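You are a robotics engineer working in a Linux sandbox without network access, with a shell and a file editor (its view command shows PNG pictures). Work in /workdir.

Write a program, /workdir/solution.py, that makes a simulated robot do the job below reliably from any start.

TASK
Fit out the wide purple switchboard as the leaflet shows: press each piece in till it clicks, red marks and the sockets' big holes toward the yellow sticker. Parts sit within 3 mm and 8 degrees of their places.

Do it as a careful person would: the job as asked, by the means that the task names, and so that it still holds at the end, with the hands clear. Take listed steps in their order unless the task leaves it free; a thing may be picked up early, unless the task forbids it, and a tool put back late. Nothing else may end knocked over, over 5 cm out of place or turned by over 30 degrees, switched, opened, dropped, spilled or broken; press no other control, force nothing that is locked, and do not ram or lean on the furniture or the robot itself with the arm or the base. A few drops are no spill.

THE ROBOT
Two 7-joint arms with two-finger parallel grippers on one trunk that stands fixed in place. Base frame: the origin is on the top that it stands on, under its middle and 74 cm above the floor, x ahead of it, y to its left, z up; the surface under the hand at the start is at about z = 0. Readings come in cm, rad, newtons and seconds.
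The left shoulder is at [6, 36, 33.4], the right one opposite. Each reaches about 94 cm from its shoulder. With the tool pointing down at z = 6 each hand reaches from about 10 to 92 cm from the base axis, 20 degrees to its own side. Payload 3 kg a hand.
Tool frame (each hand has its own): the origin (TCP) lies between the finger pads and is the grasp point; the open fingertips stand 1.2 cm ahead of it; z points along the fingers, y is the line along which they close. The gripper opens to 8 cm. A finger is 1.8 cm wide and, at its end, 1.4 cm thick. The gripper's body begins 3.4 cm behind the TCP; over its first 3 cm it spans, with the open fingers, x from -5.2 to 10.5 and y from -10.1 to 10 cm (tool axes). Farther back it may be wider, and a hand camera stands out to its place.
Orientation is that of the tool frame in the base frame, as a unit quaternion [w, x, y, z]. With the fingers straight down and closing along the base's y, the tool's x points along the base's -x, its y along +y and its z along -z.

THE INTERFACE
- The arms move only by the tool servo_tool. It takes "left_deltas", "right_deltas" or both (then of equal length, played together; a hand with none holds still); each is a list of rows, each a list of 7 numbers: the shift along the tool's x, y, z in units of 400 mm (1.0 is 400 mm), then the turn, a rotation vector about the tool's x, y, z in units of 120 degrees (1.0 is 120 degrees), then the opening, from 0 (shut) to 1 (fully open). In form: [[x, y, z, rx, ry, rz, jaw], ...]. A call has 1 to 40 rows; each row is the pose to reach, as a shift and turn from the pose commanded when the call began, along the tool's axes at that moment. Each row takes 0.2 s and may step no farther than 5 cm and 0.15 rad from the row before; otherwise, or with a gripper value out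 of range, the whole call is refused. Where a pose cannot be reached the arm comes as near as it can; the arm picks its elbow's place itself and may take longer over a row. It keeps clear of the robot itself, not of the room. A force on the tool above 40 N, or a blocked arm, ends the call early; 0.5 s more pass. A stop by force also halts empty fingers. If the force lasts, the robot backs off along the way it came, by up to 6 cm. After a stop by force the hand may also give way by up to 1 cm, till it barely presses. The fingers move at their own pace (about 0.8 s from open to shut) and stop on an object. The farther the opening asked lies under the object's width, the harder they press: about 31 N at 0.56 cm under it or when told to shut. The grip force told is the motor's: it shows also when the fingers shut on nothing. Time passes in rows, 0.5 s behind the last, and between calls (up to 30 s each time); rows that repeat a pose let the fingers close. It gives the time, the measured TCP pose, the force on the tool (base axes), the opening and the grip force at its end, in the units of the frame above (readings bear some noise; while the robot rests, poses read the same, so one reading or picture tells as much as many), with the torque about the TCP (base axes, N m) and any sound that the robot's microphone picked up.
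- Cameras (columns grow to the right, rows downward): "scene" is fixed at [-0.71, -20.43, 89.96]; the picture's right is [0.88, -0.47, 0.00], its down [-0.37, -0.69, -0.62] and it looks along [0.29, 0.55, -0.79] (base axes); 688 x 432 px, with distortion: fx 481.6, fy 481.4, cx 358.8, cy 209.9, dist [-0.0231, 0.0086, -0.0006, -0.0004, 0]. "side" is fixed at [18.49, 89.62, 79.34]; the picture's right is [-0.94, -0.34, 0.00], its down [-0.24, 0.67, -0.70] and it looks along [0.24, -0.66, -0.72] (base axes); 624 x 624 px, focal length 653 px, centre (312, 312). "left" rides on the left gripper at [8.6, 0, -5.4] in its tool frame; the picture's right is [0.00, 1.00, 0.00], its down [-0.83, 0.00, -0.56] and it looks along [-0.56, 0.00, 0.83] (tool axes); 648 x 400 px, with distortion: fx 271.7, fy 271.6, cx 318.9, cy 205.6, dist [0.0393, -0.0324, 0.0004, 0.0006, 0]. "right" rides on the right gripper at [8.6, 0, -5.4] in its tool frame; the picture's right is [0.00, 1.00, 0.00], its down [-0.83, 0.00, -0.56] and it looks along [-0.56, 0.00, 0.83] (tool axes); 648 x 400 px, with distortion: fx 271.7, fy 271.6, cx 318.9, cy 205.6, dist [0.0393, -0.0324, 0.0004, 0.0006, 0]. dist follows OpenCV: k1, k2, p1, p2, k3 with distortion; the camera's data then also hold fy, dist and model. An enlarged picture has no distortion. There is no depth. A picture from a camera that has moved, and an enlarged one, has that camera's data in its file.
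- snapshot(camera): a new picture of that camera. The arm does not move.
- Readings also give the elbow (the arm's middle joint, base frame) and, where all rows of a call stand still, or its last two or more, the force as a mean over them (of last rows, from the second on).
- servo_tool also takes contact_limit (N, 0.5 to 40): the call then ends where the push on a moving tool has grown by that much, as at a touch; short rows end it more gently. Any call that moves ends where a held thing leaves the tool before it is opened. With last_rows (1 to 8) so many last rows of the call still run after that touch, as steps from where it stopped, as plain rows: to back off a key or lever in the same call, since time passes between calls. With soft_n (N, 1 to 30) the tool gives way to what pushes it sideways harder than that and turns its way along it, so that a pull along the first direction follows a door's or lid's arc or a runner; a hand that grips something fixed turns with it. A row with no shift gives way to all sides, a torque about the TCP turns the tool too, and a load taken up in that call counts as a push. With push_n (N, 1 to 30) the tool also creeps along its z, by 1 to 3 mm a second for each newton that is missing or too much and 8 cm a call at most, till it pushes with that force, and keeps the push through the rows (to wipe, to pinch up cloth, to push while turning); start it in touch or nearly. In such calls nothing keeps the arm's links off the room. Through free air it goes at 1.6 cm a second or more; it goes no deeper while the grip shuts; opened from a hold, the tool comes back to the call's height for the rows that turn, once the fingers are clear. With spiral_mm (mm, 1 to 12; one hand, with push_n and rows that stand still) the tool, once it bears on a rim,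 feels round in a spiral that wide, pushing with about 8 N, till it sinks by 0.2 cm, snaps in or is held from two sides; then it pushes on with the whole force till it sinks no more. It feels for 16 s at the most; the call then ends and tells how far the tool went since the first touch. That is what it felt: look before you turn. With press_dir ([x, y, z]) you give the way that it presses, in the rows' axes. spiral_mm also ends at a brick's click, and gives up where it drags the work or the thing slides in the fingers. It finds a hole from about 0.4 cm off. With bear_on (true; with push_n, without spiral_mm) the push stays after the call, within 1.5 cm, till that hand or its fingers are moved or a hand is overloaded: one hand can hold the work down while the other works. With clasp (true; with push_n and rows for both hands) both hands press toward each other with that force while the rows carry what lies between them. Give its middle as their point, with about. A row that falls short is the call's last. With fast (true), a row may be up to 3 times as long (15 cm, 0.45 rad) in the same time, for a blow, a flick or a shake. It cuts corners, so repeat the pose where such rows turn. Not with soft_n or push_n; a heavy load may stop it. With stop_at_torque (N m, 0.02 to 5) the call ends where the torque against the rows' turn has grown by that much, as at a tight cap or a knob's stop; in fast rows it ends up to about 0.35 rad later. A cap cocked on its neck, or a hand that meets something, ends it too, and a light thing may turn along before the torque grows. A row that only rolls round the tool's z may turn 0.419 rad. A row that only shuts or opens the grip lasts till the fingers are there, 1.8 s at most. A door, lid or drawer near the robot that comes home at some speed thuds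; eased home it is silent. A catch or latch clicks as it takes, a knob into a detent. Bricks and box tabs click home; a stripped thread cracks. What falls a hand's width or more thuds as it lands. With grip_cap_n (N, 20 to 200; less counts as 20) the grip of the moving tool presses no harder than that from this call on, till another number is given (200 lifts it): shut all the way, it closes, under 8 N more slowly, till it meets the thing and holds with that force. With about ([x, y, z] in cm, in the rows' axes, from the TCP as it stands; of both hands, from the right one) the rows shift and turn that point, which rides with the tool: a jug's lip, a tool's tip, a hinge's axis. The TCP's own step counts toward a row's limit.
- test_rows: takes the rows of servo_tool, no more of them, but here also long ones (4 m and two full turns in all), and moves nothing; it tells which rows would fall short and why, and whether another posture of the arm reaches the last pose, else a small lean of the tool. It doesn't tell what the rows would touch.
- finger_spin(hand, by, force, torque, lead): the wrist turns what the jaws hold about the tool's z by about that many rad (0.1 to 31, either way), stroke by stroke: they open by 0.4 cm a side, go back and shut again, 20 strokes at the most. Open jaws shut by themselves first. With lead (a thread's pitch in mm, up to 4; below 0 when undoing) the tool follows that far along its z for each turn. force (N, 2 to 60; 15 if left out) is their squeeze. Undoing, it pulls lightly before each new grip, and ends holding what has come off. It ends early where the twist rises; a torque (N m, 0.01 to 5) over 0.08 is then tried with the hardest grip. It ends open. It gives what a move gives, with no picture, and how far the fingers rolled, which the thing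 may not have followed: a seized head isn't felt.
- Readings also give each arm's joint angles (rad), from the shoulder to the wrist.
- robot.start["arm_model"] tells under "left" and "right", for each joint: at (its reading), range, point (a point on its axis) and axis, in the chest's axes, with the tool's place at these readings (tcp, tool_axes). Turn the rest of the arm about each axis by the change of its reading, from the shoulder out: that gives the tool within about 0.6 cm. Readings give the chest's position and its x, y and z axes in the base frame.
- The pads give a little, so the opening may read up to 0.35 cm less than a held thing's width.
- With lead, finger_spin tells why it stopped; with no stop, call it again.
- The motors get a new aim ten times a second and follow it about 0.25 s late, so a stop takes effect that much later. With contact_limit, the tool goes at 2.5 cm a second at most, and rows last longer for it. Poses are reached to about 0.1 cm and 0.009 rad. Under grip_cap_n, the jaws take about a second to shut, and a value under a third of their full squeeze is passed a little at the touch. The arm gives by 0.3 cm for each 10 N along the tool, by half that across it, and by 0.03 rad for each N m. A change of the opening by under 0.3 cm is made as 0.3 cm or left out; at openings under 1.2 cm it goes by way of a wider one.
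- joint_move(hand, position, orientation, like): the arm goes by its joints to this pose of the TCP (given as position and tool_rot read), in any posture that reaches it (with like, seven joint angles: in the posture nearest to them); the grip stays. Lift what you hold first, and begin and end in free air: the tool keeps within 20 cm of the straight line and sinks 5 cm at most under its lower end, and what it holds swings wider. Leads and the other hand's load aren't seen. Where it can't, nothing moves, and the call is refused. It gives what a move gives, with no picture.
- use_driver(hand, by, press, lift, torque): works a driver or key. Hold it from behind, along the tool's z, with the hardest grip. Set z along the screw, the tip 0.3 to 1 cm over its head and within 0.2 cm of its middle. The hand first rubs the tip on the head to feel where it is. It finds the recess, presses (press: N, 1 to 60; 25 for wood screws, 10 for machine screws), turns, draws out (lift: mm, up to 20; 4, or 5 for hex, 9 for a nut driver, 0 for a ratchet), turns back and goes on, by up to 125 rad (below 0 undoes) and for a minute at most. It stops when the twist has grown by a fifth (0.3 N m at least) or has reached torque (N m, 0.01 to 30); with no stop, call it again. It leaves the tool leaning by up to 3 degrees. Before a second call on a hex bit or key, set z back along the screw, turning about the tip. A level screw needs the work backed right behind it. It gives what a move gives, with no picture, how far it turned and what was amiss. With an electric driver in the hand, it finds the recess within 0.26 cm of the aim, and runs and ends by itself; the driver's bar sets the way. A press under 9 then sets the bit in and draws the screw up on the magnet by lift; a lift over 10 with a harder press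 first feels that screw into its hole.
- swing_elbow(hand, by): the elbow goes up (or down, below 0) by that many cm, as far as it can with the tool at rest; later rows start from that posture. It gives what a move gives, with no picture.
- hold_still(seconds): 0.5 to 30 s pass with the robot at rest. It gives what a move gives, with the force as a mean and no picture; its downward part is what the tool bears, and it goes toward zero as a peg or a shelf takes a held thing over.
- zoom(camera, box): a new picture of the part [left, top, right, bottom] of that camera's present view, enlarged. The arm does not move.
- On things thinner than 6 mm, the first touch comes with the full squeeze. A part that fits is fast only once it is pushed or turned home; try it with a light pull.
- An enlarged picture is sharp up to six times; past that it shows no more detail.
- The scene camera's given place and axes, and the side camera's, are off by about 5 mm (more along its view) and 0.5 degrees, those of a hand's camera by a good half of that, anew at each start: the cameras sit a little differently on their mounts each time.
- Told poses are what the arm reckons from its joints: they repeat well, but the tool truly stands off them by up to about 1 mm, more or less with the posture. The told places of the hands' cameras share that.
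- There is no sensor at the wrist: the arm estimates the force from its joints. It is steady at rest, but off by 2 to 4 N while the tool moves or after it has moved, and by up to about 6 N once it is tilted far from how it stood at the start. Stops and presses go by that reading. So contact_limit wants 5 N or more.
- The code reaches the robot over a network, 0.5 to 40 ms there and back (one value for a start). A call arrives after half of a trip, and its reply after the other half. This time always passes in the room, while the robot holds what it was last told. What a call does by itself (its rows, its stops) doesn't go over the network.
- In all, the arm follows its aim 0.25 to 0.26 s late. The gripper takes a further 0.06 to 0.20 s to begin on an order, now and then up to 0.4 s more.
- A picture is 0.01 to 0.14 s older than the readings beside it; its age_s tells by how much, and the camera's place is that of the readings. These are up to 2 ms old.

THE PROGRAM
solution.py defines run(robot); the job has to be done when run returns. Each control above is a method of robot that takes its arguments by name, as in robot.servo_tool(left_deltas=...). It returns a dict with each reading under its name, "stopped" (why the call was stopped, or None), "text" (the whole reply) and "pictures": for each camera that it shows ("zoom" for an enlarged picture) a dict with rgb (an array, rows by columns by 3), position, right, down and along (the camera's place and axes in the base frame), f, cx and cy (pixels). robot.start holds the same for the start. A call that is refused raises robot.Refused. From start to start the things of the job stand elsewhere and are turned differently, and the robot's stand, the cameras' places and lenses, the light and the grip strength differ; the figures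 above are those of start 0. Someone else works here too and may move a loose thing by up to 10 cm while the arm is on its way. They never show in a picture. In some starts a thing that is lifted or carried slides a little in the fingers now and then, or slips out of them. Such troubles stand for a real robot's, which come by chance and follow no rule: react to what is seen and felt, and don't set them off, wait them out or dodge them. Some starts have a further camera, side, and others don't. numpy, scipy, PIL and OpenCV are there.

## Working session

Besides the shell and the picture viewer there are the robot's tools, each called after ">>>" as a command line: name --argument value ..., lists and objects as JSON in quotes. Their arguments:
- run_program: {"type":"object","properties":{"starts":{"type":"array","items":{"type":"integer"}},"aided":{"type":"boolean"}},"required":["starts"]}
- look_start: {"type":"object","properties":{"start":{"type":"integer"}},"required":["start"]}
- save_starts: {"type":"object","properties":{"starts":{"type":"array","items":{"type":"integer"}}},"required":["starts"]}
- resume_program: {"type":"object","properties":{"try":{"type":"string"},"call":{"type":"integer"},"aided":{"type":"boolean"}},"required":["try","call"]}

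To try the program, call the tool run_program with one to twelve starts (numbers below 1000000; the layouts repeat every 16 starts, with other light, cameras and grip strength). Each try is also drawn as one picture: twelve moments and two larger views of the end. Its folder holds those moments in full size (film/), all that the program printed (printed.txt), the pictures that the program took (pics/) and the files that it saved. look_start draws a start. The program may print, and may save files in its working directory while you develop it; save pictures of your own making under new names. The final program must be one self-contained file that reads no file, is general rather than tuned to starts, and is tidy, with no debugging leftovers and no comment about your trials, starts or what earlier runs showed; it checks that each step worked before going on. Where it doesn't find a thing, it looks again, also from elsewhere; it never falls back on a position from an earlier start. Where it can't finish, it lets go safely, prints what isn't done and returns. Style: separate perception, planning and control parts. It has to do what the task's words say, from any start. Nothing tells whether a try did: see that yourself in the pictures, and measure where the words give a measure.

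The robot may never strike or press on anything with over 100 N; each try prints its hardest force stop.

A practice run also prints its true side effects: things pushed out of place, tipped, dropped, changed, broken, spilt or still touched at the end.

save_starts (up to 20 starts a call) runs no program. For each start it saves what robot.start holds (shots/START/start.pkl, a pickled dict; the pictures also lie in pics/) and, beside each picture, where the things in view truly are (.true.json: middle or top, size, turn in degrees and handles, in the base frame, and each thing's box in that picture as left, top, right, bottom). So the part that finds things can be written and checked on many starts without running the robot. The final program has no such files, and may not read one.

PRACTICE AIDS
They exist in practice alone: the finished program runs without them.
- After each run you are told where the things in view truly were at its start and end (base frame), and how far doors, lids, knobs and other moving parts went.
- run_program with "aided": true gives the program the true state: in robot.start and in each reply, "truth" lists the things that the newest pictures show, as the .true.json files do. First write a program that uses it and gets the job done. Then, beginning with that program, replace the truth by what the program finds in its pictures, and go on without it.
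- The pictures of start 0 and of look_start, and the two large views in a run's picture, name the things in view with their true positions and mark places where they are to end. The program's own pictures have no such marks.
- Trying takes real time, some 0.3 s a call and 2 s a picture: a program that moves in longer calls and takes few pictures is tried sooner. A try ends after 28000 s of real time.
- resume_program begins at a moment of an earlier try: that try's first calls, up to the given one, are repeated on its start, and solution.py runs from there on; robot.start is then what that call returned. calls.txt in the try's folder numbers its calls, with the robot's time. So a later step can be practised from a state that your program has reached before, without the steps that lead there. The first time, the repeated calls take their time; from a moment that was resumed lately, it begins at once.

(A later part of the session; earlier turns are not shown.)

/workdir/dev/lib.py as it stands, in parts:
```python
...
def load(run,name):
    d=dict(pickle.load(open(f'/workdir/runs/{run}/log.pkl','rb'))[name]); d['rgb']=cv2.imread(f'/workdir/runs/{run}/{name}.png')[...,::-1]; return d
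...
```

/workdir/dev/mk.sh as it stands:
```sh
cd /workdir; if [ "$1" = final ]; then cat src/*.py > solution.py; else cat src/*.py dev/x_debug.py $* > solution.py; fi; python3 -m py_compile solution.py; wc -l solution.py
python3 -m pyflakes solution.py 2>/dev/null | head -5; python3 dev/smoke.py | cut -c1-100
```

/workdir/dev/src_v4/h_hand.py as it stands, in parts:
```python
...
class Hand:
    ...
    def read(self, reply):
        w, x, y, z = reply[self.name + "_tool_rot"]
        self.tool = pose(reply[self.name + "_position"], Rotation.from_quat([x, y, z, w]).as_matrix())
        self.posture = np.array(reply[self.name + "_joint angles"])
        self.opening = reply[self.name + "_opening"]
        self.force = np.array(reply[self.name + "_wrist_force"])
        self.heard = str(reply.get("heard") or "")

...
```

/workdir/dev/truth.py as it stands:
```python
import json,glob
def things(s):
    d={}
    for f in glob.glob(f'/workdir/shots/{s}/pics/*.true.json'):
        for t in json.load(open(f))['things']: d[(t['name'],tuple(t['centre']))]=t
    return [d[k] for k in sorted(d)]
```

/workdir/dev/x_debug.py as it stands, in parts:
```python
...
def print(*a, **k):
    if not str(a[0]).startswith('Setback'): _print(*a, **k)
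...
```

View /workdir/runs/047_start4110/film.png

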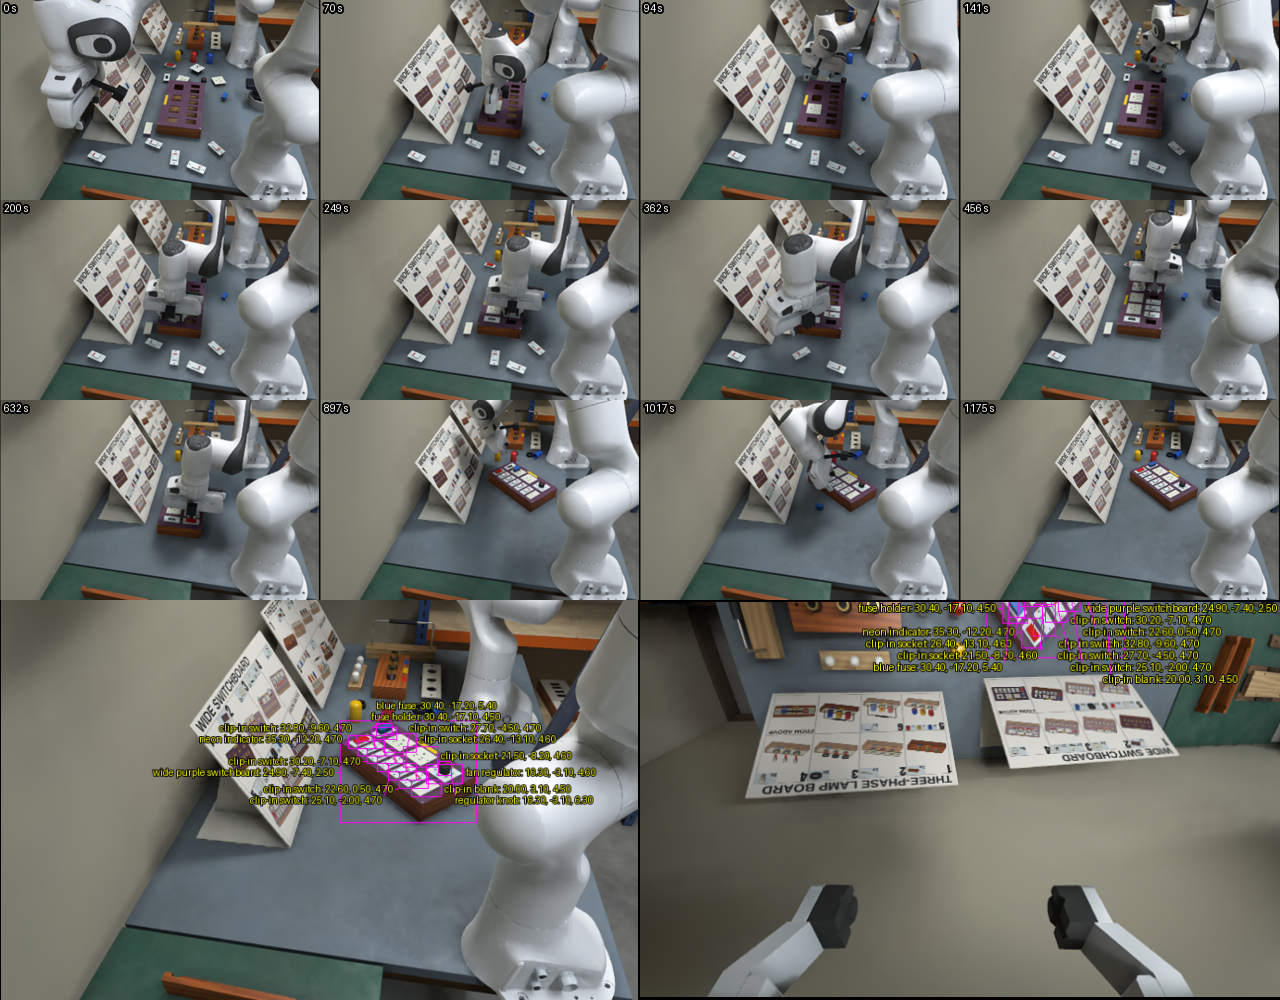

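```bash
cd /workdir; ls runs/047_start4110/film; cat dev/x_debug.py; cat dev/rs.sh dev/sel.sh; sed -n 1,60p dev/lib.py; awk '{print $2,$4}' runs/047_start4110/calls.txt | sed -n 1,3p; ls runs/047_start4110/pics | head -5
```

```text
00_0s.png
01_70s.png
02_94s.png
03_141s.png
04_200s.png
05_249s.png
06_362s.png
07_456s.png
08_632s.png
09_897s.png
10_1017s.png
11_1175s.png


# ---------------- development logging ----------------
import time as _time, pickle as _pickle, traceback as _tb
np.set_printoptions(precision=2, suppress=True, linewidth=200)
_LOG = open('debug.txt', 'w'); _T0 = _time.time(); _N = [0, 0.0]; _VIEWS = {}
def _log(*a):
    print(f'[{_N[0]:4d} t{_N[1]:6.1f} r{_time.time()-_T0:5.0f}]', *a, file=_LOG, flush=True)
def _d(F): return f'{F[:3,3]} y{yaw_of(F)/DEG:.1f} t{tilt_of(F)/DEG:.1f}'
_Q = {}; _JUMPS = []
def _jump(kw, rep):
    _JUMPS.append(dict(kw, call=_N[0], before=dict(_Q), after=rep and rep[kw['hand'] + '_joint angles'])); _pickle.dump(_JUMPS, open('jumps.pkl', 'wb'))
class _Robot:
    def __init__(s, r): s.r = r; s.start = r.start; s.Refused = r.Refused
    def __getattr__(s, k):
        f = getattr(s.r, k)
        def g(**kw):
            _N[0] += 1
            try: rep = f(**kw)
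            except s.r.Refused as e:
                _log('   REFUSED', k, e, np.array(kw.get('position', [])), np.array(kw.get('like', [])))
                if k == 'joint_move': _jump(kw, None)
                raise
            if k == 'joint_move': _jump(kw, rep)
            if k != 'zoom': _Q.update({n: rep[n + '_joint angles'] for n in OTHER})
            if k != 'zoom':
                _N[1] = rep.get('time', _N[1])
                n = kw.get('hand') or ('left' if 'left_deltas' in kw else 'right')
                rows = kw.get(n + '_deltas', [])
                _log('     ', k[:5], n[0], len(rows), {a: b for a, b in kw.items() if a in ('contact_limit', 'push_n', 'spiral_mm')} or '', np.array(rep[n + '_position']), 'F', np.array(rep[n + '_wrist_force']), 'o', rep[n + '_opening'], rep['stopped'] or '', rep.get('heard') or '', 'q', np.array(rep[n + '_joint angles']))
            return rep
        return g
def _wrap(owner, name, show):
    f = getattr(owner, name) if not isinstance(owner, dict) else owner[name]
    def g(*a, **k):
        t = _time.process_time()
        r = f(*a, **k)
        m = show(r, *a, **k)
        if m: _log(name, m, f'({_time.process_time()-t:.1f}s)')
        return r
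    if isinstance(owner, dict): owner[name] = g
    else: setattr(owner, name, g)
def _keep(v, h, *a, **k):
    name = f'z{_N[0]:04d}'
    cv2.imwrite(name + '.jpg', v.rgb[..., ::-1].astype(np.uint8), [cv2.IMWRITE_JPEG_QUALITY, 97])
    _VIEWS[name] = dict(told=v.told, focal=v.focal, middle=v.middle, mount=h.mount, tool=h.tool, opening=h.opening, hand=h.name)
    _pickle.dump(_VIEWS, open('views.pkl', 'wb'))
def _fit(r, *a, **k): return r and f'{_d(r.frame)} sup {r.support:.2f} n {r.seen:.0f}'
def _gr(g): return f'TOUCH {g.span:.1f} tilt {180-tilt_of(g.hold)/DEG:.0f}' if isinstance(g, Touch) else f'PINCH {g.span:.1f}' if isinstance(g, Pinch) else f'w {g.width:.1f} p{g.pitch/DEG:.0f} r{g.roll/DEG:.0f} o{g.offset:.1f} sh{g.shallow}'
_G = globals()
_wrap(Hand, 'zoom', _keep)
_wrap(Hand, 'calibrate', lambda r, h: f'{h.name} {h.calibrated} {h.mount[:3,3]}')
_wrap(_G, 'part_in_hand', _fit); _wrap(_G, 'part_in_place', _fit); _wrap(_G, 'board_near', _fit); _wrap(_G, 'board_tracked', _fit)
_wrap(Job, 'survey', lambda r, j: _d(j.world.board) + ''.join(f'\n      {p.kind.name} {_d(p.frame)} {p.score:.2f}' for p in j.world.loose) + f'\n      leaflets {[l[:2,3] for l in j.world.leaflets]}')
_wrap(Job, 'review', lambda r, j, h, p: f'{p.kind.name} {_d(p.frame)}')
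_wrap(Job, 'sight_held', lambda r, j, h, kind, hold, a: f'hold {r[0][:3,3]} moved {(r[0]-hold)[:3,3]} turn {rotvec(r[0][:3,:3]@hold[:3,:3].T)/DEG}')
_wrap(Job, 'height_in_place', lambda r, j, h, t: f'{t.part.kind.name} {r:.3f}')
_wrap(Planner, 'next_transfer', lambda r, p, places, *a: '=========== ' + (f'{r.part.kind.name} {(r.place or places[0]).point} {r.name} from {_d(r.part.frame)} cost {r.cost:.1f} grasp {r.grasp.cost:.1f} {_gr(r.grasp)} ' + (('direct' if r.pick else 'PRESS') if r.place else 'STAGE ' + _d(r.target)) if r else 'NONE'))
_wrap(_G, 'part_astray', lambda r, kind, point, views, s: f'{kind.name} near {point} views {len(views)}: {_d(r.frame)} score {r.score:.2f} sup {r.outline:.2f}')
_wrap(_G, 'find_leads', lambda r, *a: ' '.join(f'{l.score:.2f}{l.middle.round(0)}' for l in sorted(r, key=lambda l: -l.score)[:4]))
_wrap(_G, 'has_gone', lambda r, p, s: r and f'{p.kind.name} {_d(p.frame)}')
_wrap(Job, 'search', lambda r, j: f'missing {[k.name for k in j.world.missing_kinds()]}')
_si = Setback.__init__
def _init(s, *a): _log('!!!!!! SETBACK', *a); _si(s, *a)
Setback.__init__ = _init
_run = run
def run(robot):
    try: _run(_Robot(robot))
    except Exception:
        _log(_tb.format_exc()); print('CRASH', _tb.format_exc()[-120:])
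    _log('END')

ATTEMPTS = 7
_print = print
def print(*a, **k):
    if not str(a[0]).startswith('Setback'): _print(*a, **k)
_search = Job.search
def _capped(self):
    if _time.time() - _T0 > 2700: raise self.robot.Refused('test time is up')
    _search(self)
Job.search = _capped
rs () { awk -v a=${2:-0} -v b=${3:-99999} '{n=substr($0,2,index($0," t")-2)+0} n>=a&&n<=b' $1/debug.txt | grep -E "SETBACK|DELIB|part_astray|=====|Traceback" | grep -v "test drop" | sed -E 's/ t *[0-9.]+ r *[0-9]+\]//; s/next_transfer ===========/=>/; s/ \([0-9.]+s\)$//; s/ \([-0-9., ]*\) / /; s/!!!!!! SETBACK/!!/; s/part_astray/~/; s/near \[[^]]*\] views//; s/ +/ /g' | grep -vE "t0.0 cost.*(direct|STAGE.*t0.0)$" | cut -c1-170; }
sel () 
{ 
    awk -v a=$2 -v b=$3 '{n=substr($0,2,4)+0} n>=a&&n<=b' $1/debug.txt | sed 's/ q \[.*//; s/stopped in row/STOP/; s/the force on the tool changed by as much as was asked.*/limit/; s/contact_limit/cl/' | cut -c1-165
}
import glob,pickle,json,sys,time,os
for _f in sorted(glob.glob('/workdir/src/*.py')): exec(compile(open(_f).read(),_f,'exec'),globals())
np.set_printoptions(precision=3,suppress=True,linewidth=170)
def load(run,name):
    d=dict(pickle.load(open(f'/workdir/runs/{run}/log.pkl','rb'))[name]); d['rgb']=cv2.imread(f'/workdir/runs/{run}/{name}.png')[...,::-1]; return d
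def loadpic(path):
    d={k:np.array(v) if isinstance(v,list) else v for k,v in json.load(open(path+'.json')).items()}; d['rgb']=cv2.imread(path+'.png')[...,::-1]; return d
def draw(view,items,path=None,gain=1.):
    im=np.clip(view.rgb[...,::-1]*gain,0,255).astype(np.uint8).copy()
    for it in items:
        o=Outline(it[0],it[1],view,it[2] if len(it)>2 else ())
        if not len(o.points): continue
        off,st=o.measure(.04)
        for u,f,s in zip(o.pixels,off,st):
            cv2.circle(im,(int(round(u[0]*16)),int(round(u[1]*16))),20,(0,255,0) if s>.3 and abs(f)<1 else (0,255,255) if s>.3 else (0,0,255),-1,cv2.LINE_AA,4)
    if path: cv2.imwrite(path,im)
    return im
def desc(F): return f'{F[:3,3]} yaw {yaw_of(F)/DEG:.2f} tilt {tilt_of(F)/DEG:.2f}'
CAM=CAMERA
from truth import things
NAMES={'blue fuse':FUSE,'clip-in blank':BLANK,'clip-in socket':SOCKET,'clip-in switch':SWITCH,'fan regulator':REGULATOR,'fuse holder':HOLDER,'neon indicator':NEON,'regulator knob':KNOB}
def start_of(s): return pickle.load(open(f'/workdir/shots/{s}/start.pkl','rb'))
def leaflet_at(x,y,yaw): return level((x,y,0),yaw*DEG)@pose(-Y*9.65,rot(0,LEAFLET_SLOPE))
def true_world(s):
    w=World()
    for t in things(s):
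        c=t['centre']
        if t['name'] in NAMES: w.loose.append(Part(NAMES[t['name']],level((*c[:2],0),t['yaw']*DEG)))
        elif t['name']=='wide purple switchboard': w.board=level((*c[:2],5),t['yaw']*DEG)
        elif t['name']=='switchboard leaflet': w.leaflets=[leaflet_at(*c[:2],t['yaw']),leaflet_at(c[0]+1.5,max(c[1]-64.3,-54.6),-90)]
    if not w.leaflets: w.leaflets=[leaflet_at(56.9,9.5,-90),leaflet_at(56.9,-50.5,-90)]
    return w
def survey_views(run,k):
    log=pickle.load(open(f'{run}/log.pkl','rb')); vs=[]
    for i in range(4):
        d=log[f'v{k}_{i}']; T=d['told']
        vs.append(View(dict(rgb=cv2.imread(f'{run}/v{k}_{i}.png')[...,::-1],position=T[:3,3],right=T[:3,0],down=T[:3,1],along=T[:3,2],f=d['focal'][0],fy=d['focal'][1],cx=d['middle'][0]+.5,cy=d['middle'][1]+.5),d['mount']))
    return vs,[(d['tool'],finger_boxes(d['opening']))]
def zview(run,n):
    run=run if run.startswith('/') else '/workdir/runs/'+run
    d=pickle.load(open(f'{run}/views.pkl','rb'))[f'z{n:04d}']; T=d['told']
    v=View(dict(rgb=cv2.imread(f'{run}/z{n:04d}.jpg')[...,::-1],position=T[:3,3],right=T[:3,0],down=T[:3,1],along=T[:3,2],f=d['focal'][0],fy=d['focal'][1],cx=d['middle'][0]+.5,cy=d['middle'][1]+.5),d['mount'])
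    v.tool,v.opening,v.mount=d['tool'],d['opening'],d['mount']
    return v
def big(view,items,box,k,path,gain=1.3):
    x0,y0,x1,y1=box
    im=cv2.resize(np.clip(view.rgb[y0:y1,x0:x1,::-1]*gain,0,255).astype(np.uint8),None,fx=k,fy=k,interpolation=cv2.INTER_CUBIC)
    for (shape,frame),col in zip(items,((0,255,0),(0,0,255),(255,255,0))):
        for u in Outline(shape,frame,view).pixels:
            u=(u-(x0,y0)+.5)*k-.5; cv2.circle(im,(int(round(u[0]*16)),int(round(u[1]*16))),24,col,-1,cv2.LINE_AA,4)
    cv2.imwrite(path,im)
import re
def events(run,what):
    """(call, kind, place, line) for log lines that hold what"""
    kind=place=None; out=[]
    for line in open(f'/workdir/runs/{run}/debug.txt'):
        m=re.search(r'=========== (.*?) (\(.*?\))',line)
        if m: kind=[k for k in KINDS if k.name==m[1]][0]; place=[p for p in PLACES if str(p.point[:2])[:-1] in m[2] and p.kind is kind][0]
        if what in line: out.append((int(line[1:5]),kind,place,line))
    return out
2.2 servo_tool
2.2 zoom
4.8 servo_tool
000_left.json
000_left.png
000_right.json
000_right.png
000_scene.json
```

```bash
cd /workdir/runs/047_start4110; python3 - <<'E'
import json,glob,numpy as np
calls=[l.split() for l in open('calls.txt')]
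pics=sorted(glob.glob('pics/*.json'))
print(len(pics),pics[4:10])
print(open(pics[10]).read()[:500])
print(' | '.join(f'{c[0]} {c[1]} {c[3][:5]}' for c in calls if 625<float(c[1])<905))
E
```

```text
144 ['pics/002_zoom.json', 'pics/004_zoom.json', 'pics/008_zoom.json', 'pics/009_zoom.json', 'pics/010_zoom.json', 'pics/011_zoom.json']
{"position": [36.94, 42.62, 78.48], "right": [0.0082, 0.9886, -0.1507], "down": [0.8425, 0.0744, 0.5335], "along": [0.5387, -0.1314, -0.8322], "f": 242.0, "cx": 313.9, "cy": 208.4, "age_s": 0.037}
315 625.4 servo | 316 625.5 zoom | 317 628.4 servo | 318 629.3 servo | 319 630.2 servo | 320 630.2 zoom | 321 632.2 servo | 322 633.3 servo | 323 637.4 servo | 324 638.3 servo | 325 638.4 zoom | 326 640.2 servo | 327 642.5 joint | 328 645.6 joint | 329 646.8 joint | 330 649.3 joint | 331 649.3 zoom | 332 650.7 servo | 333 655.2 servo | 334 657.8 servo | 335 658.7 servo | 336 660.6 servo | 337 664.1 joint | 338 664.1 zoom | 339 666.8 servo | 340 669.0 servo | 341 669.0 zoom | 342 673.0 servo | 343 674.5 servo | 344 675.4 servo | 345 675.4 zoom | 346 677.0 servo | 347 678.1 servo | 348 682.2 servo | 349 683.1 servo | 350 683.1 zoom | 351 684.7 servo | 352 686.1 joint | 353 688.8 joint | 354 692.9 joint | 355 694.0 joint | 356 695.0 joint | 357 696.0 joint | 358 697.9 joint | 359 698.9 joint | 360 698.9 zoom | 361 700.4 servo | 362 704.8 servo | 363 707.5 servo | 364 708.4 servo | 365 710.1 servo | 366 712.0 joint | 367 713.6 joint | 368 714.9 joint | 369 715.0 zoom | 370 717.6 servo | 371 720.0 servo | 372 720.0 zoom | 373 724.2 servo | 374 725.7 servo | 375 727.0 servo | 376 728.0 servo | 377 728.0 zoom | 378 729.5 servo | 379 730.8 servo | 380 736.1 servo | 381 737.1 servo | 382 737.1 zoom | 383 738.5 servo | 384 740.9 joint | 385 742.2 servo | 386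 742.2 zoom | 387 742.3 zoom | 388 742.3 zoom | 389 742.3 zoom | 390 742.4 zoom | 391 744.8 joint | 392 747.3 joint | 393 748.5 servo | 394 748.5 zoom | 395 748.5 zoom | 396 748.5 zoom | 397 748.6 zoom | 398 748.6 zoom | 399 781.1 joint | 400 782.4 joint | 401 784.4 joint | 402 785.5 servo | 403 785.5 zoom | 404 787.2 servo | 405 787.2 zoom | 406 789.2 servo | 407 789.2 zoom | 408 816.2 joint | 409 816.2 zoom | 410 817.4 servo | 411 819.7 servo | 412 822.2 servo | 413 823.8 servo | 414 825.1 servo | 415 827.3 joint | 416 828.5 joint | 417 832.3 servo | 418 833.9 servo | 419 836.0 joint | 420 840.0 servo | 421 841.3 servo | 422 845.5 servo | 423 846.8 servo | 424 851.0 servo | 425 851.9 servo | 426 853.6 servo | 427 854.7 servo | 428 856.7 joint | 429 857.8 servo | 430 857.8 zoom | 431 857.8 zoom | 432 857.9 zoom | 433 857.9 zoom | 434 857.9 zoom | 435 861.8 joint | 436 864.2 joint | 437 864.2 zoom | 438 864.2 zoom | 439 864.3 zoom | 440 864.3 zoom | 441 864.4 zoom | 442 897.2 joint | 443 899.1 servo | 444 899.1 zoom | 445 900.7 servo | 446 900.7 zoom | 447 902.6 servo | 448 902.6 zoom | 449 904.6 servo | 450 904.6 zoom
```

```bash
cd /workdir/runs/047_start4110; python3 - <<'E'
import json,glob,numpy as np,cv2,os
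ims=[]
for f in sorted(glob.glob('pics/*_zoom.json')):
    n=int(os.path.basename(f)[:3])
    if 320<=n<=410:
        d=json.load(open(f)); print(n,d['position'],np.round(d['along'],2),d['f'])
        im=cv2.resize(cv2.imread(f[:-5]+'.png'),(400,247)); cv2.putText(im,str(n),(5,20),0,.7,(0,255,255),2); ims.append(im)
while len(ims)%4: ims.append(0*ims[0])
cv2.imwrite('/workdir/dev/m.png',np.vstack([np.hstack(ims[i:i+4]) for i in range(0,min(len(ims),20),4)]))
E
```

```text
320 [34.31, 22.2, 19.49] [ 0.56  0.03 -0.83] 578.4
328 [27.42, 7.25, 19.5] [ 0.   -0.56 -0.83] 242.0
331 [27.44, 7.52, 13.12] [-0.   -0.57 -0.82] 400.6
335 [27.47, 7.63, 13.7] [ 0.   -0.57 -0.82] 431.8
340 [27.49, 7.36, 14.36] [ 0.   -0.56 -0.83] 455.2
347 [39.2, -29.79, 19.2] [ 0.17  0.54 -0.83] 600.3
354 [27.57, 11.74, 19.22] [ 0.    0.56 -0.83] 267.5
357 [27.44, 11.5, 12.63] [ 0.    0.58 -0.81] 465.2
361 [27.36, 11.48, 13.55] [ 0.01  0.58 -0.82] 503.4
367 [27.38, 11.69, 14.51] [ 0.    0.56 -0.83] 535.0
373 [16.66, -16.38, 19.43] [ 0.48  0.29 -0.83] 481.4
380 [32.21, 8.73, 19.47] [ 0.15 -0.55 -0.82] 242.0
384 [32.12, 8.8, 14.67] [ 0.15 -0.53 -0.84] 329.8
388 [31.9, 8.75, 14.69] [ 0.16 -0.53 -0.83] 370.3
393 [32.25, 8.88, 16.12] [ 0.14 -0.55 -0.82] 406.8
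403 [22.45, -3.62, 19.22] [-0.53  0.2  -0.83] 631.6
```

View /workdir/dev/m.png

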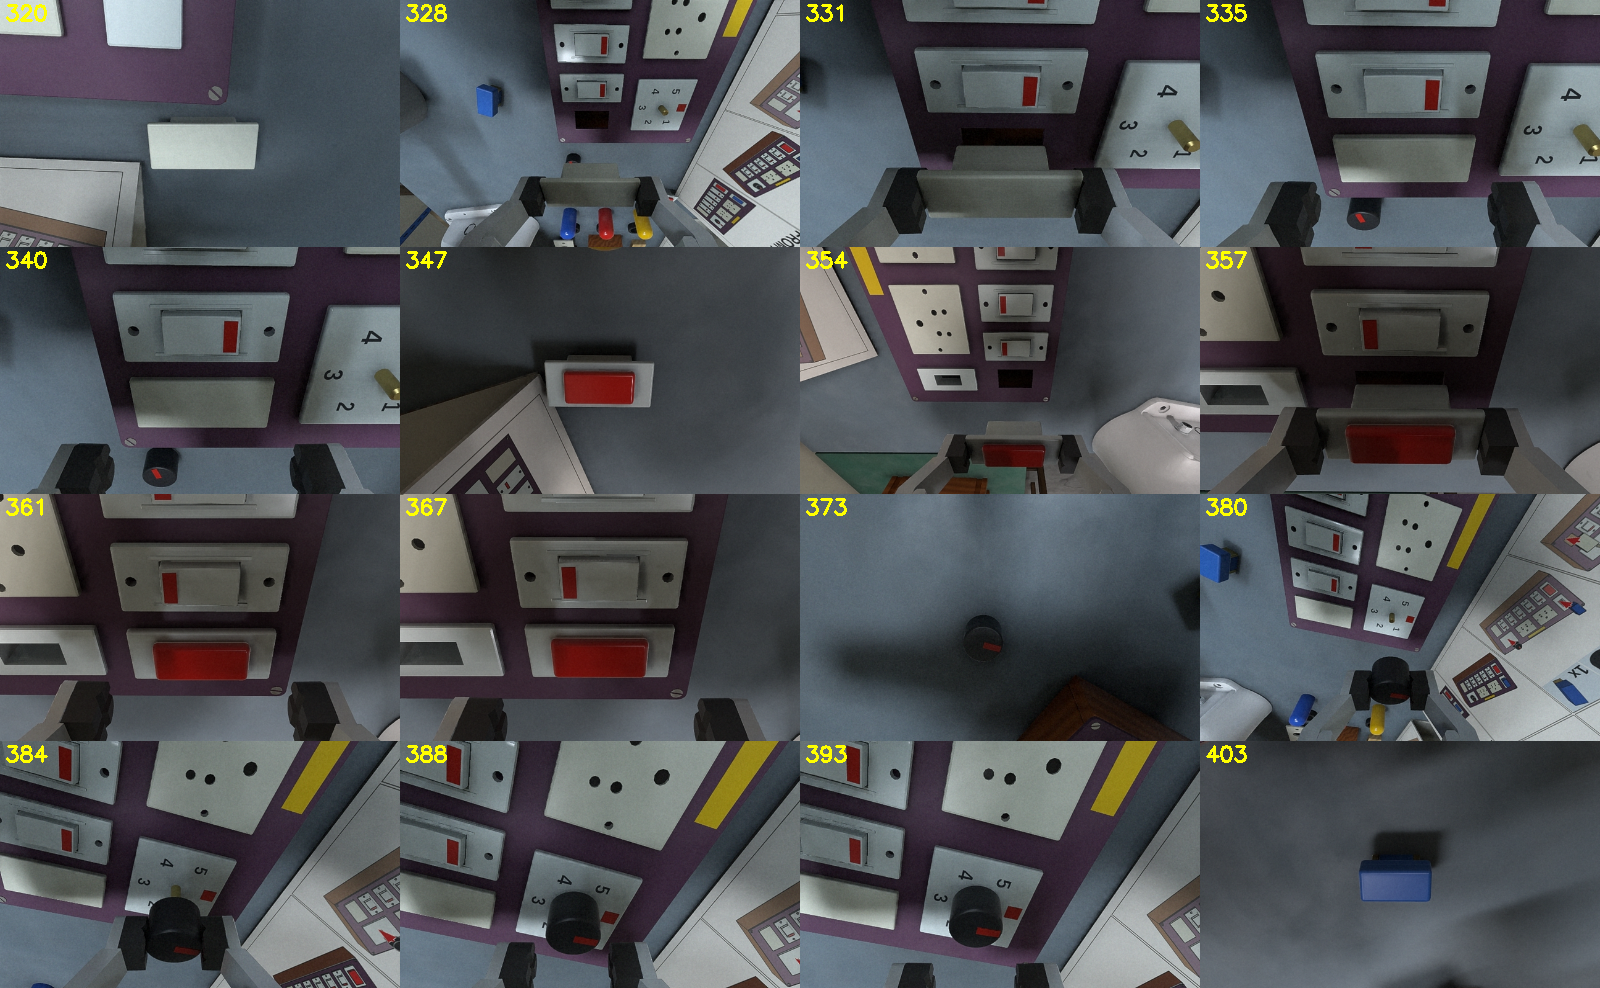

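```bash
cd /workdir/runs/047_start4110; python3 - <<'E'
import json,glob,numpy as np,cv2,os
ims=[]
calls=[l.split() for l in open('calls.txt')]
z=[c for c in calls if c[3]=='zoom']
fs=sorted(glob.glob('pics/*_zoom.json')); print(len(z),len(fs))
for f,c in zip(fs,z):
    n=int(os.path.basename(f)[:3])
    if 393<=n<=450:
        d=json.load(open(f)); print(n,'call',c[0],c[1],d['position'],np.round(d['along'],2),d['f'])
        im=cv2.resize(cv2.imread(f[:-5]+'.png'),(400,247)); cv2.putText(im,f'{n} c{c[0]}',(5,20),0,.7,(0,255,255),2); ims.append(im)
while len(ims)%4: ims.append(0*ims[0])
cv2.imwrite('/workdir/dev/m.png',np.vstack([np.hstack(ims[i:i+4]) for i in range(0,min(len(ims),16),4)]))
E
```

```text
140 140
393 call 350 683.1 [32.25, 8.88, 16.12] [ 0.14 -0.55 -0.82] 406.8
403 call 360 698.9 [22.45, -3.62, 19.22] [-0.53  0.2  -0.83] 631.6
413 call 369 715.0 [34.59, 11.8, 19.25] [-0.01  0.56 -0.83] 242.0
416 call 372 720.0 [34.47, 11.83, 13.84] [ 0.    0.54 -0.84] 461.3
421 call 377 728.0 [34.34, 11.8, 13.92] [ 0.    0.54 -0.84] 515.1
426 call 382 737.1 [34.53, 11.72, 15.28] [-0.01  0.57 -0.82] 545.7
431 call 386 742.2 [32.21, -8.09, 51.82] [ 0. -0. -1.] 472.5
432 call 387 742.3 [32.21, -8.09, 51.82] [ 0. -0. -1.] 485.3
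433 call 388 742.3 [32.21, -8.09, 51.82] [ 0. -0. -1.] 457.0
434 call 389 742.3 [32.21, -8.09, 51.82] [ 0. -0. -1.] 477.5
435 call 390 742.4 [36.94, 42.65, 78.52] [ 0.54 -0.14 -0.83] 242.0
439 call 394 748.5 [32.14, 39.99, 52.03] [-0. -0. -1.] 472.5
440 call 395 748.5 [32.14, 39.98, 52.03] [-0. -0. -1.] 485.3
441 call 396 748.5 [32.14, 39.98, 52.03] [-0. -0. -1.] 457.0
442 call 397 748.6 [32.14, 39.98, 52.03] [-0. -0. -1.] 477.5
443 call 398 748.6 [38.05, -43.36, 77.56] [ 0.52  0.15 -0.84] 242.0
449 call 403 785.5 [35.7, 20.3, 28.65] [ 0. -0. -1.] 778.9
```

View /workdir/dev/m.png

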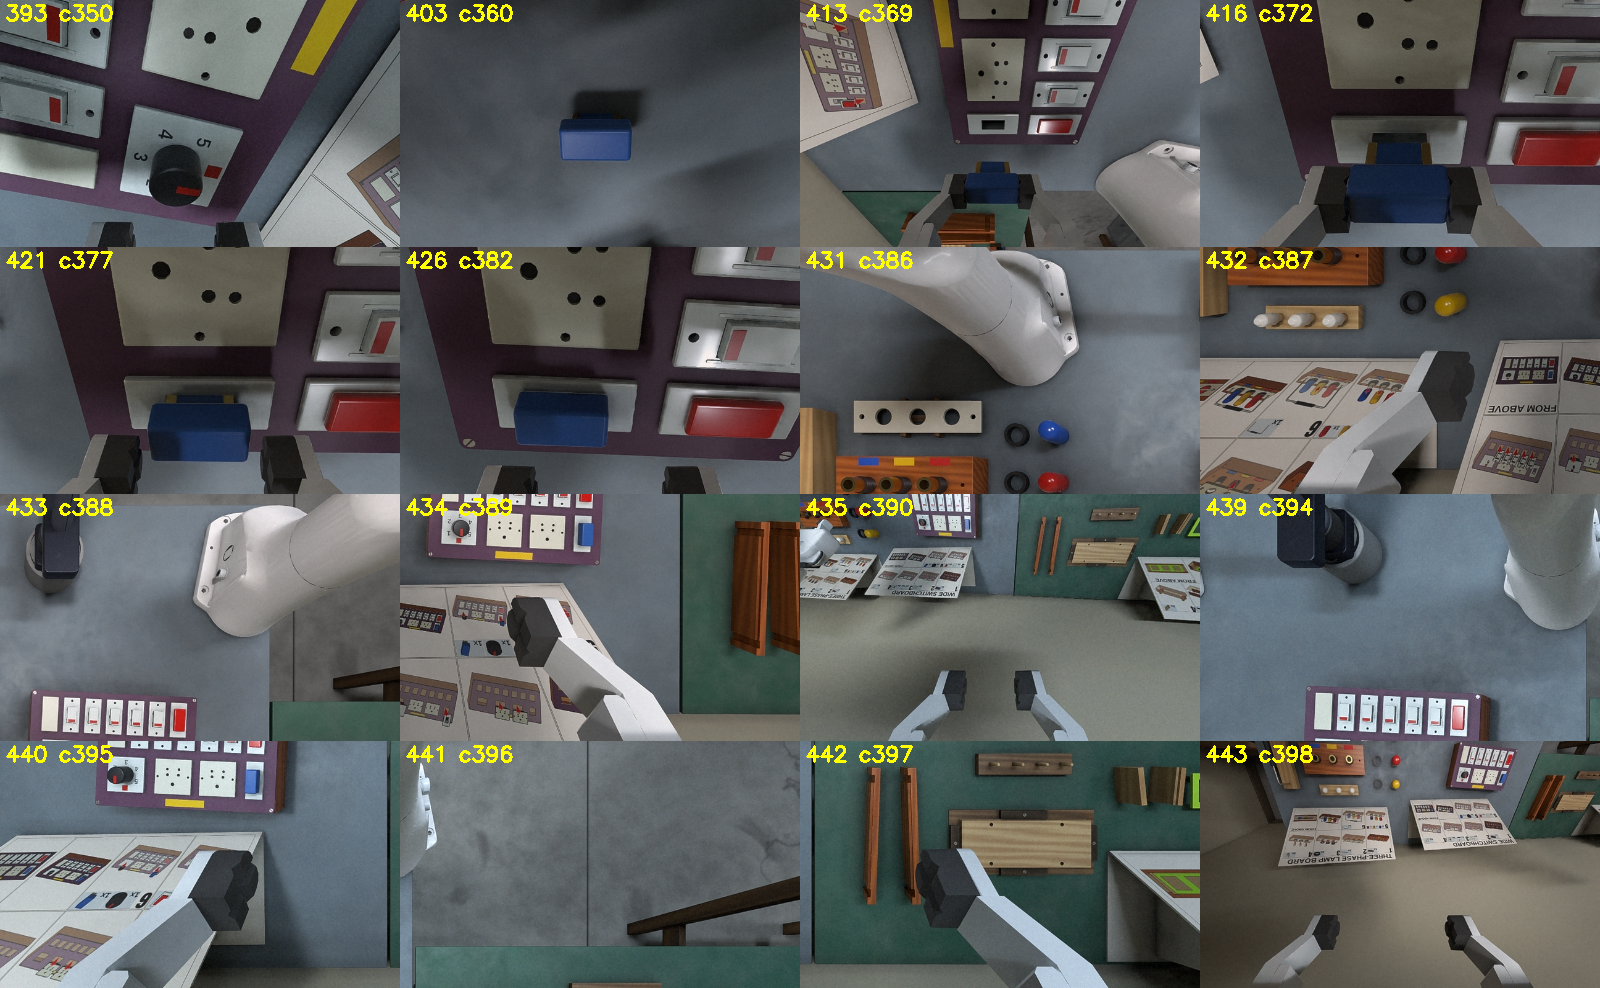

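```bash
cd /workdir; export OMP_NUM_THREADS=1; bash dev/mk.sh; cat src/d_edges.py | sed -n 1,190p
```

```text
2538 solution.py
Stopping: the left hand fell short.
Not fitted: socket, socket, regulator, fuse holder, switch, switch, switch, switch, switch, blank, n

# ======================================================================================================
# Perception: fitting a shape's edges to pictures
# ======================================================================================================

class View:
    """A picture and the camera that took it; mount corrects the told camera pose in its own frame."""

    def __init__(self, picture, mount=np.eye(4)):
        self.rgb = picture["rgb"].astype(np.float32)
        self.size = np.array(self.rgb.shape[1::-1])
        left, _, right = np.linalg.svd(np.array([picture["right"], picture["down"], picture["along"]]).T)
        self.told = pose(picture["position"], left @ right)
        self.focal = np.array([picture["f"], picture.get("fy", picture["f"])], float)
        self.middle = np.array([picture["cx"], picture["cy"]]) - 0.5
        self.lens = picture.get("dist")
        self.remount(mount)

    def remount(self, mount):
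        self.frame = self.told @ mount
        self.eye = self.frame[:3, 3]

    def depth(self, points):
        return (points - self.eye) @ self.frame[:3, 2]

    def project(self, points):
        local = (points - self.eye) @ self.frame[:3, :3]
        flat = local[..., :2] / np.maximum(local[..., 2:], 1e-3)
        if self.lens is not None:
            k1, k2, p1, p2, k3 = self.lens
            x, y = flat[..., 0], flat[..., 1]
            r = np.minimum(x * x + y * y, 2.5)
            bend = np.stack([2 * p1 * x * y + p2 * (r + 2 * x * x), p1 * (r + 2 * y * y) + 2 * p2 * x * y], -1)
            flat = flat * (1 + r * (k1 + r * (k2 + r * k3)))[..., None] + bend
        return flat * self.focal + self.middle

    def shows(self, points, border=3):
        pixels = self.project(points)
        return ((pixels >= border) & (pixels <= self.size - 1 - border)).all(-1) & (self.depth(points) > 1)

    def at(self, pixels, image=None):
        """Interpolated values at pixels of shape (rows, columns, 2)."""
        image = self.rgb if image is None else image
        return cv2.remap(image, pixels.astype(np.float32), None, cv2.INTER_LINEAR, borderMode=cv2.BORDER_REPLICATE)

    def colour(self, points):
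        return self.at(self.project(np.atleast_2d(points))[None])[0]

    def slopes(self, blur):
        """Colour gradients along columns and rows, scaled to the relative step of a sharp edge."""
        smooth = cv2.GaussianBlur(self.rgb, (0, 0), blur)
        scale = 2.5 * np.hypot(blur, 0.8) / (smooth.mean(2, keepdims=True) + 20)
        return [cv2.Sobel(smooth, cv2.CV_32F, *order, scale=1 / 8) * scale for order in ((1, 0), (0, 1))]


def hidden(points, eye, frame, boxes, grow):
    """Which of the points lie behind which of the boxes that ride on frame, as seen from eye."""
    back = inverse(frame)
    start, rays = carry(back, eye), carry(back, points) - carry(back, eye)
    rays = np.where(abs(rays) < 1e-9, 1e-9, rays)[:, None]
    ends = [(boxes[:, 0] + side * (boxes[:, 1] + grow) - start) / rays for side in (-1, 1)]
    enter, leave = np.minimum(*ends).max(-1), np.maximum(*ends).min(-1)
    return (enter < leave) & (enter < 1) & (leave > 0)


class Outline:
    """The samples of a shape's edges that one view can see, in the shape's frame."""

    def __init__(self, shape, frame, view, screens=()):
        eye = carry(inverse(frame), view.eye)
        point, along, one, other, tint = (shape.edges[:, 3 * i:3 * i + 3] for i in range(5))
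        radius, printed, weight, owner = shape.edges[:, 15:].T
        out = unit(np.cross(along, point - eye))
        out *= np.where((out * np.where(printed[:, None], one, one + other)).sum(1) < 0, -1, 1)[:, None]
        point = point + radius[:, None] * out
        rim = ((out * one).sum(1) >= 0) & ((out * other).sum(1) >= 0)
        keep = np.where(printed, ((eye - point) * other).sum(1) > 0, rim)
        if len(shape.boxes):
            behind = hidden(point, eye, np.eye(4), shape.boxes, -0.06)
            keep &= ~(behind & (owner[:, None] != np.arange(len(shape.boxes)))).any(1)
        for screen_frame, boxes in screens:
            keep &= ~hidden(carry(frame, point), view.eye, screen_frame, boxes, 0.08).any(1)
        self.view, self.all = view, weight[keep].sum()
        keep &= view.shows(carry(frame, point))
        self.points, self.tint, self.weight = point[keep], tint[keep], weight[keep]
        world = carry(frame, self.points)
        self.pixels = view.project(world)
        self.tangent = unit(view.project(carry(frame, self.points + 0.01 * along[keep])) - self.pixels)
        outward = view.project(carry(frame, self.points + 0.01 * out[keep])) - self.pixels
        self.normal = self.tangent[:, ::-1] * (1, -1)
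        self.normal *= np.sign((self.normal * outward).sum(1))[:, None]
        self.scale = view.focal[0] / view.depth(world)

    def strength(self, step):
        """0 to 1 for colour steps (samples on the last axis but one) taken outward across the edge."""
        size = np.linalg.norm(step, axis=-1)
        return size / (size + 0.15) * np.where((step * self.tint).sum(-1) <= 0, 1, 0.35)

    def measure(self, reach):
        """Offsets in pixels to the likeliest edge within reach (cm) of each sample, and their strengths."""
        width = np.maximum(reach * self.scale, 1.5)
        steps = span(np.ceil(width.max()) + 3, 0.5)
        lines = self.pixels + steps[:, None, None] * self.normal
        profile = np.mean([self.view.at(lines + side * self.tangent) for side in range(-2, 3)], axis=0)
        slope = gaussian_filter1d(profile, 1.6, axis=0, order=1) * 2
        size = np.linalg.norm(slope, axis=-1)
        strength = self.strength(slope * 3 / (profile.mean(-1, keepdims=True) + 20))
        peaks = (size >= np.roll(size, 1, 0)) & (size > np.roll(size, -1, 0)) & (abs(steps[:, None]) <= width)
        best = (peaks * strength ** 2 * np.exp(-0.5 * (steps[:, None] / width) ** 2)).argmax(0)
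        index = np.arange(len(best))
        before, here, after = size[best - 1, index], size[best, index], size[(best + 1) % len(steps), index]
        offset = steps[best] + 0.25 * (before - after) / np.minimum(before - 2 * here + after, -1e-6)
        found = peaks[best, index]
        return offset * found, strength[best, index] * found


@dataclass
class Fit:
    frame: np.ndarray
    support: float      # share of the visible edges that the pictures confirm
    seen: float         # number of samples that they confirm
    spread: np.ndarray  # covariance of shift and turn


def displaced(frame, change, axes):
    """The frame shifted by change[:3] and turned about its origin by change[3:], both along axes."""
    return pose(frame[:3, 3] + axes @ change[:3], turned(axes @ change[3:]) @ frame[:3, :3])


def refine(shape, frame, views, doubt, reaches, screens=(), axes=np.eye(3), prior=None, slack=0.025):
    """Draws the shape onto the edges near it. doubt is how far shift and turn may leave the prior,
    and slack how far an edge may lie off and still count."""
    prior = frame if prior is None else prior
    stiffness = np.diag(1 / np.square(doubt))
    fit = Fit(frame, 0.0, 0.0, np.linalg.inv(stiffness))
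    for reach in reaches:
        outlines = [outline for outline in (Outline(shape, frame, view, screens) for view in views)
                    if len(outline.points)]
        if not outlines:
            return fit
        rows, offsets, strengths, weights, scales = [], [], [], [], []
        for outline in outlines:
            nudged = [outline.view.project(carry(displaced(frame, 1e-4 * e, axes), outline.points)) for e in np.eye(6)]
            rows.append(((np.array(nudged) - outline.pixels) * outline.normal).sum(-1).T / 1e-4)
            offset, strength = outline.measure(reach)
            offsets.append(offset), strengths.append(strength)
            weights.append(outline.weight), scales.append(outline.scale)
        rows, offset, strength, weight, scale = map(np.concatenate, (rows, offsets, strengths, weights, scales))
        noise = np.hypot(0.9, slack * scale) / 3
        drift = np.r_[axes.T @ (frame[:3, 3] - prior[:3, 3]), axes.T @ rotvec(frame[:3, :3] @ prior[:3, :3].T)]
        change = np.zeros(6)
        for share in (1, 0.5, 0.3, 0.2, 0.2):
            miss = offset - rows @ change
            trust = weight * strength ** 2 / (1 + (miss / np.maximum(share * reach * scale, noise)) ** 2) ** 2
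            normal = rows.T * (0.25 * trust / noise ** 2)
            spread = np.linalg.inv(normal @ rows + stiffness)
            change = spread @ (normal @ offset - stiffness @ drift)
        frame = displaced(frame, change, axes)
        agrees = weight * np.clip(2 * strength - 0.3, 0, 1) * (abs(offset - rows @ change) < 3 * noise)
        fit = Fit(frame, agrees.sum() / weight.sum(), agrees.sum(), spread)
    return fit


def sweep(shape, frames, shifts, views, step, screens=(), keep=4):
    """The best few of the poses made by moving each of the frames by each of the shifts, step apart."""
    slopes = [view.slopes(np.clip(0.5 * step * view.focal[0] / max(view.depth(frames[0][:3, 3]), 5), 1, 8))
              for view in views]
    ranked = []
    for frame in frames:
        total, count = np.zeros(len(shifts)), 1e-6
        for view, (by_column, by_row) in zip(views, slopes):
            outline = Outline(shape, frame, view, screens)
            if len(outline.points):
                pixels = view.project(carry(frame, outline.points) + shifts[:, None])
                du, dv = view.at(pixels, by_column), view.at(pixels, by_row)
                across = du * outline.normal[:, :1] + dv * outline.normal[:, 1:]
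                aligned = (across ** 2).sum(-1) / ((du ** 2 + dv ** 2).sum(-1) + 1e-9)
                inside = ((pixels >= 0) & (pixels < view.size)).all(-1)
                total += (outline.strength(across) * aligned ** 2 * inside) @ outline.weight
                count += outline.weight.sum()
        ranked += [(total[i] / max(count, 15), shifts[i], frame) for i in np.argsort(-total)[:12]]
    best = []
    for _, shift, frame in sorted(ranked, key=lambda entry: -entry[0]):
        frame = pose(shift) @ frame
        if not any(alike(frame, other, 2.1 * step, 12 * DEG) for other in best):
            best.append(frame)
        if len(best) == keep:
            break
    return best
```

>>> run_program --starts '[4110]'

```text
start 4110: the program ran to its end; ended at 733 s after 387 calls; force stops 1, the hardest at 40 N; side effects: none; picture: runs/048_start4110/film.png
truly, at the start (base frame, cm): wide purple switchboard middle [31.5, 9.5, 2.5], turned -90.0 degrees; clip-in switch middle [31.3, 34.1, 1.1], turned -178.0 degrees; clip-in switch middle [57.1, 37.9, 1.1], turned -105.0 degrees; clip-in switch middle [39.4, 29.4, 1.1], turned -107.0 degrees; clip-in switch middle [17.9, 27.9, 1.1], turned 46.0 degrees; clip-in switch middle [24.1, 36.7, 1.1], turned 72.0 degrees; clip-in blank middle [43.0, 22.7, 0.9], turned -177.0 degrees; neon indicator middle [41.9, -21.8, 1.1], turned 72.0 degrees; clip-in socket middle [17.2, -12.4, 0.8], turned -69.0 degrees; clip-in socket middle [34.1, -10.5, 0.8], turned 75.0 degrees; fan regulator middle [27.9, -19.8, 2.0], turned 144.0 degrees; fuse holder middle [41.7, -10.9, 0.9], turned -176.0 degrees; regulator knob middle [24.1, -12.1, 0.9], turned 15.0 degrees; blue fuse middle [14.7, -0.4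, 1.4], turned -20.0 degrees; long side middle [45.0, 51.0, 2.0], turned -2.0 degrees; switchboard leaflet middle [56.9, 9.5, 13.3], turned -90.0 degrees
truly, at the end (base frame, cm): wide purple switchboard middle [31.8, 9.4, 2.5], turned -90.0 degrees; clip-in switch middle [27.8, 13.0, 4.7], turned -90.0 degrees; clip-in switch middle [27.8, 2.2, 4.7], turned -90.0 degrees; clip-in switch middle [27.8, 16.6, 4.7], turned -90.0 degrees; clip-in switch middle [27.8, 9.4, 4.7], turned -90.0 degrees; clip-in switch middle [27.8, 5.8, 4.7], turned -90.0 degrees; clip-in blank middle [27.9, -1.4, 4.5], turned 90.0 degrees; neon indicator middle [27.8, 20.2, 4.7], turned 91.0 degrees; clip-in socket middle [34.8, 14.5, 4.6], turned -90.0 degrees; clip-in socket middle [34.8, 7.6, 4.6], turned -90.0 degrees; fan regulator middle [34.9, 0.3, 4.6], turned -90.0 degrees; fuse holder middle [34.8, 20.2, 4.5], turned -90.0 degrees; regulator knob middle [34.9, 0.3, 6.3], turned -90.0 degrees; blue fuse middle [34.8, 20.2, 5.4], turned -90.0 degrees
All parts are fitted.
```

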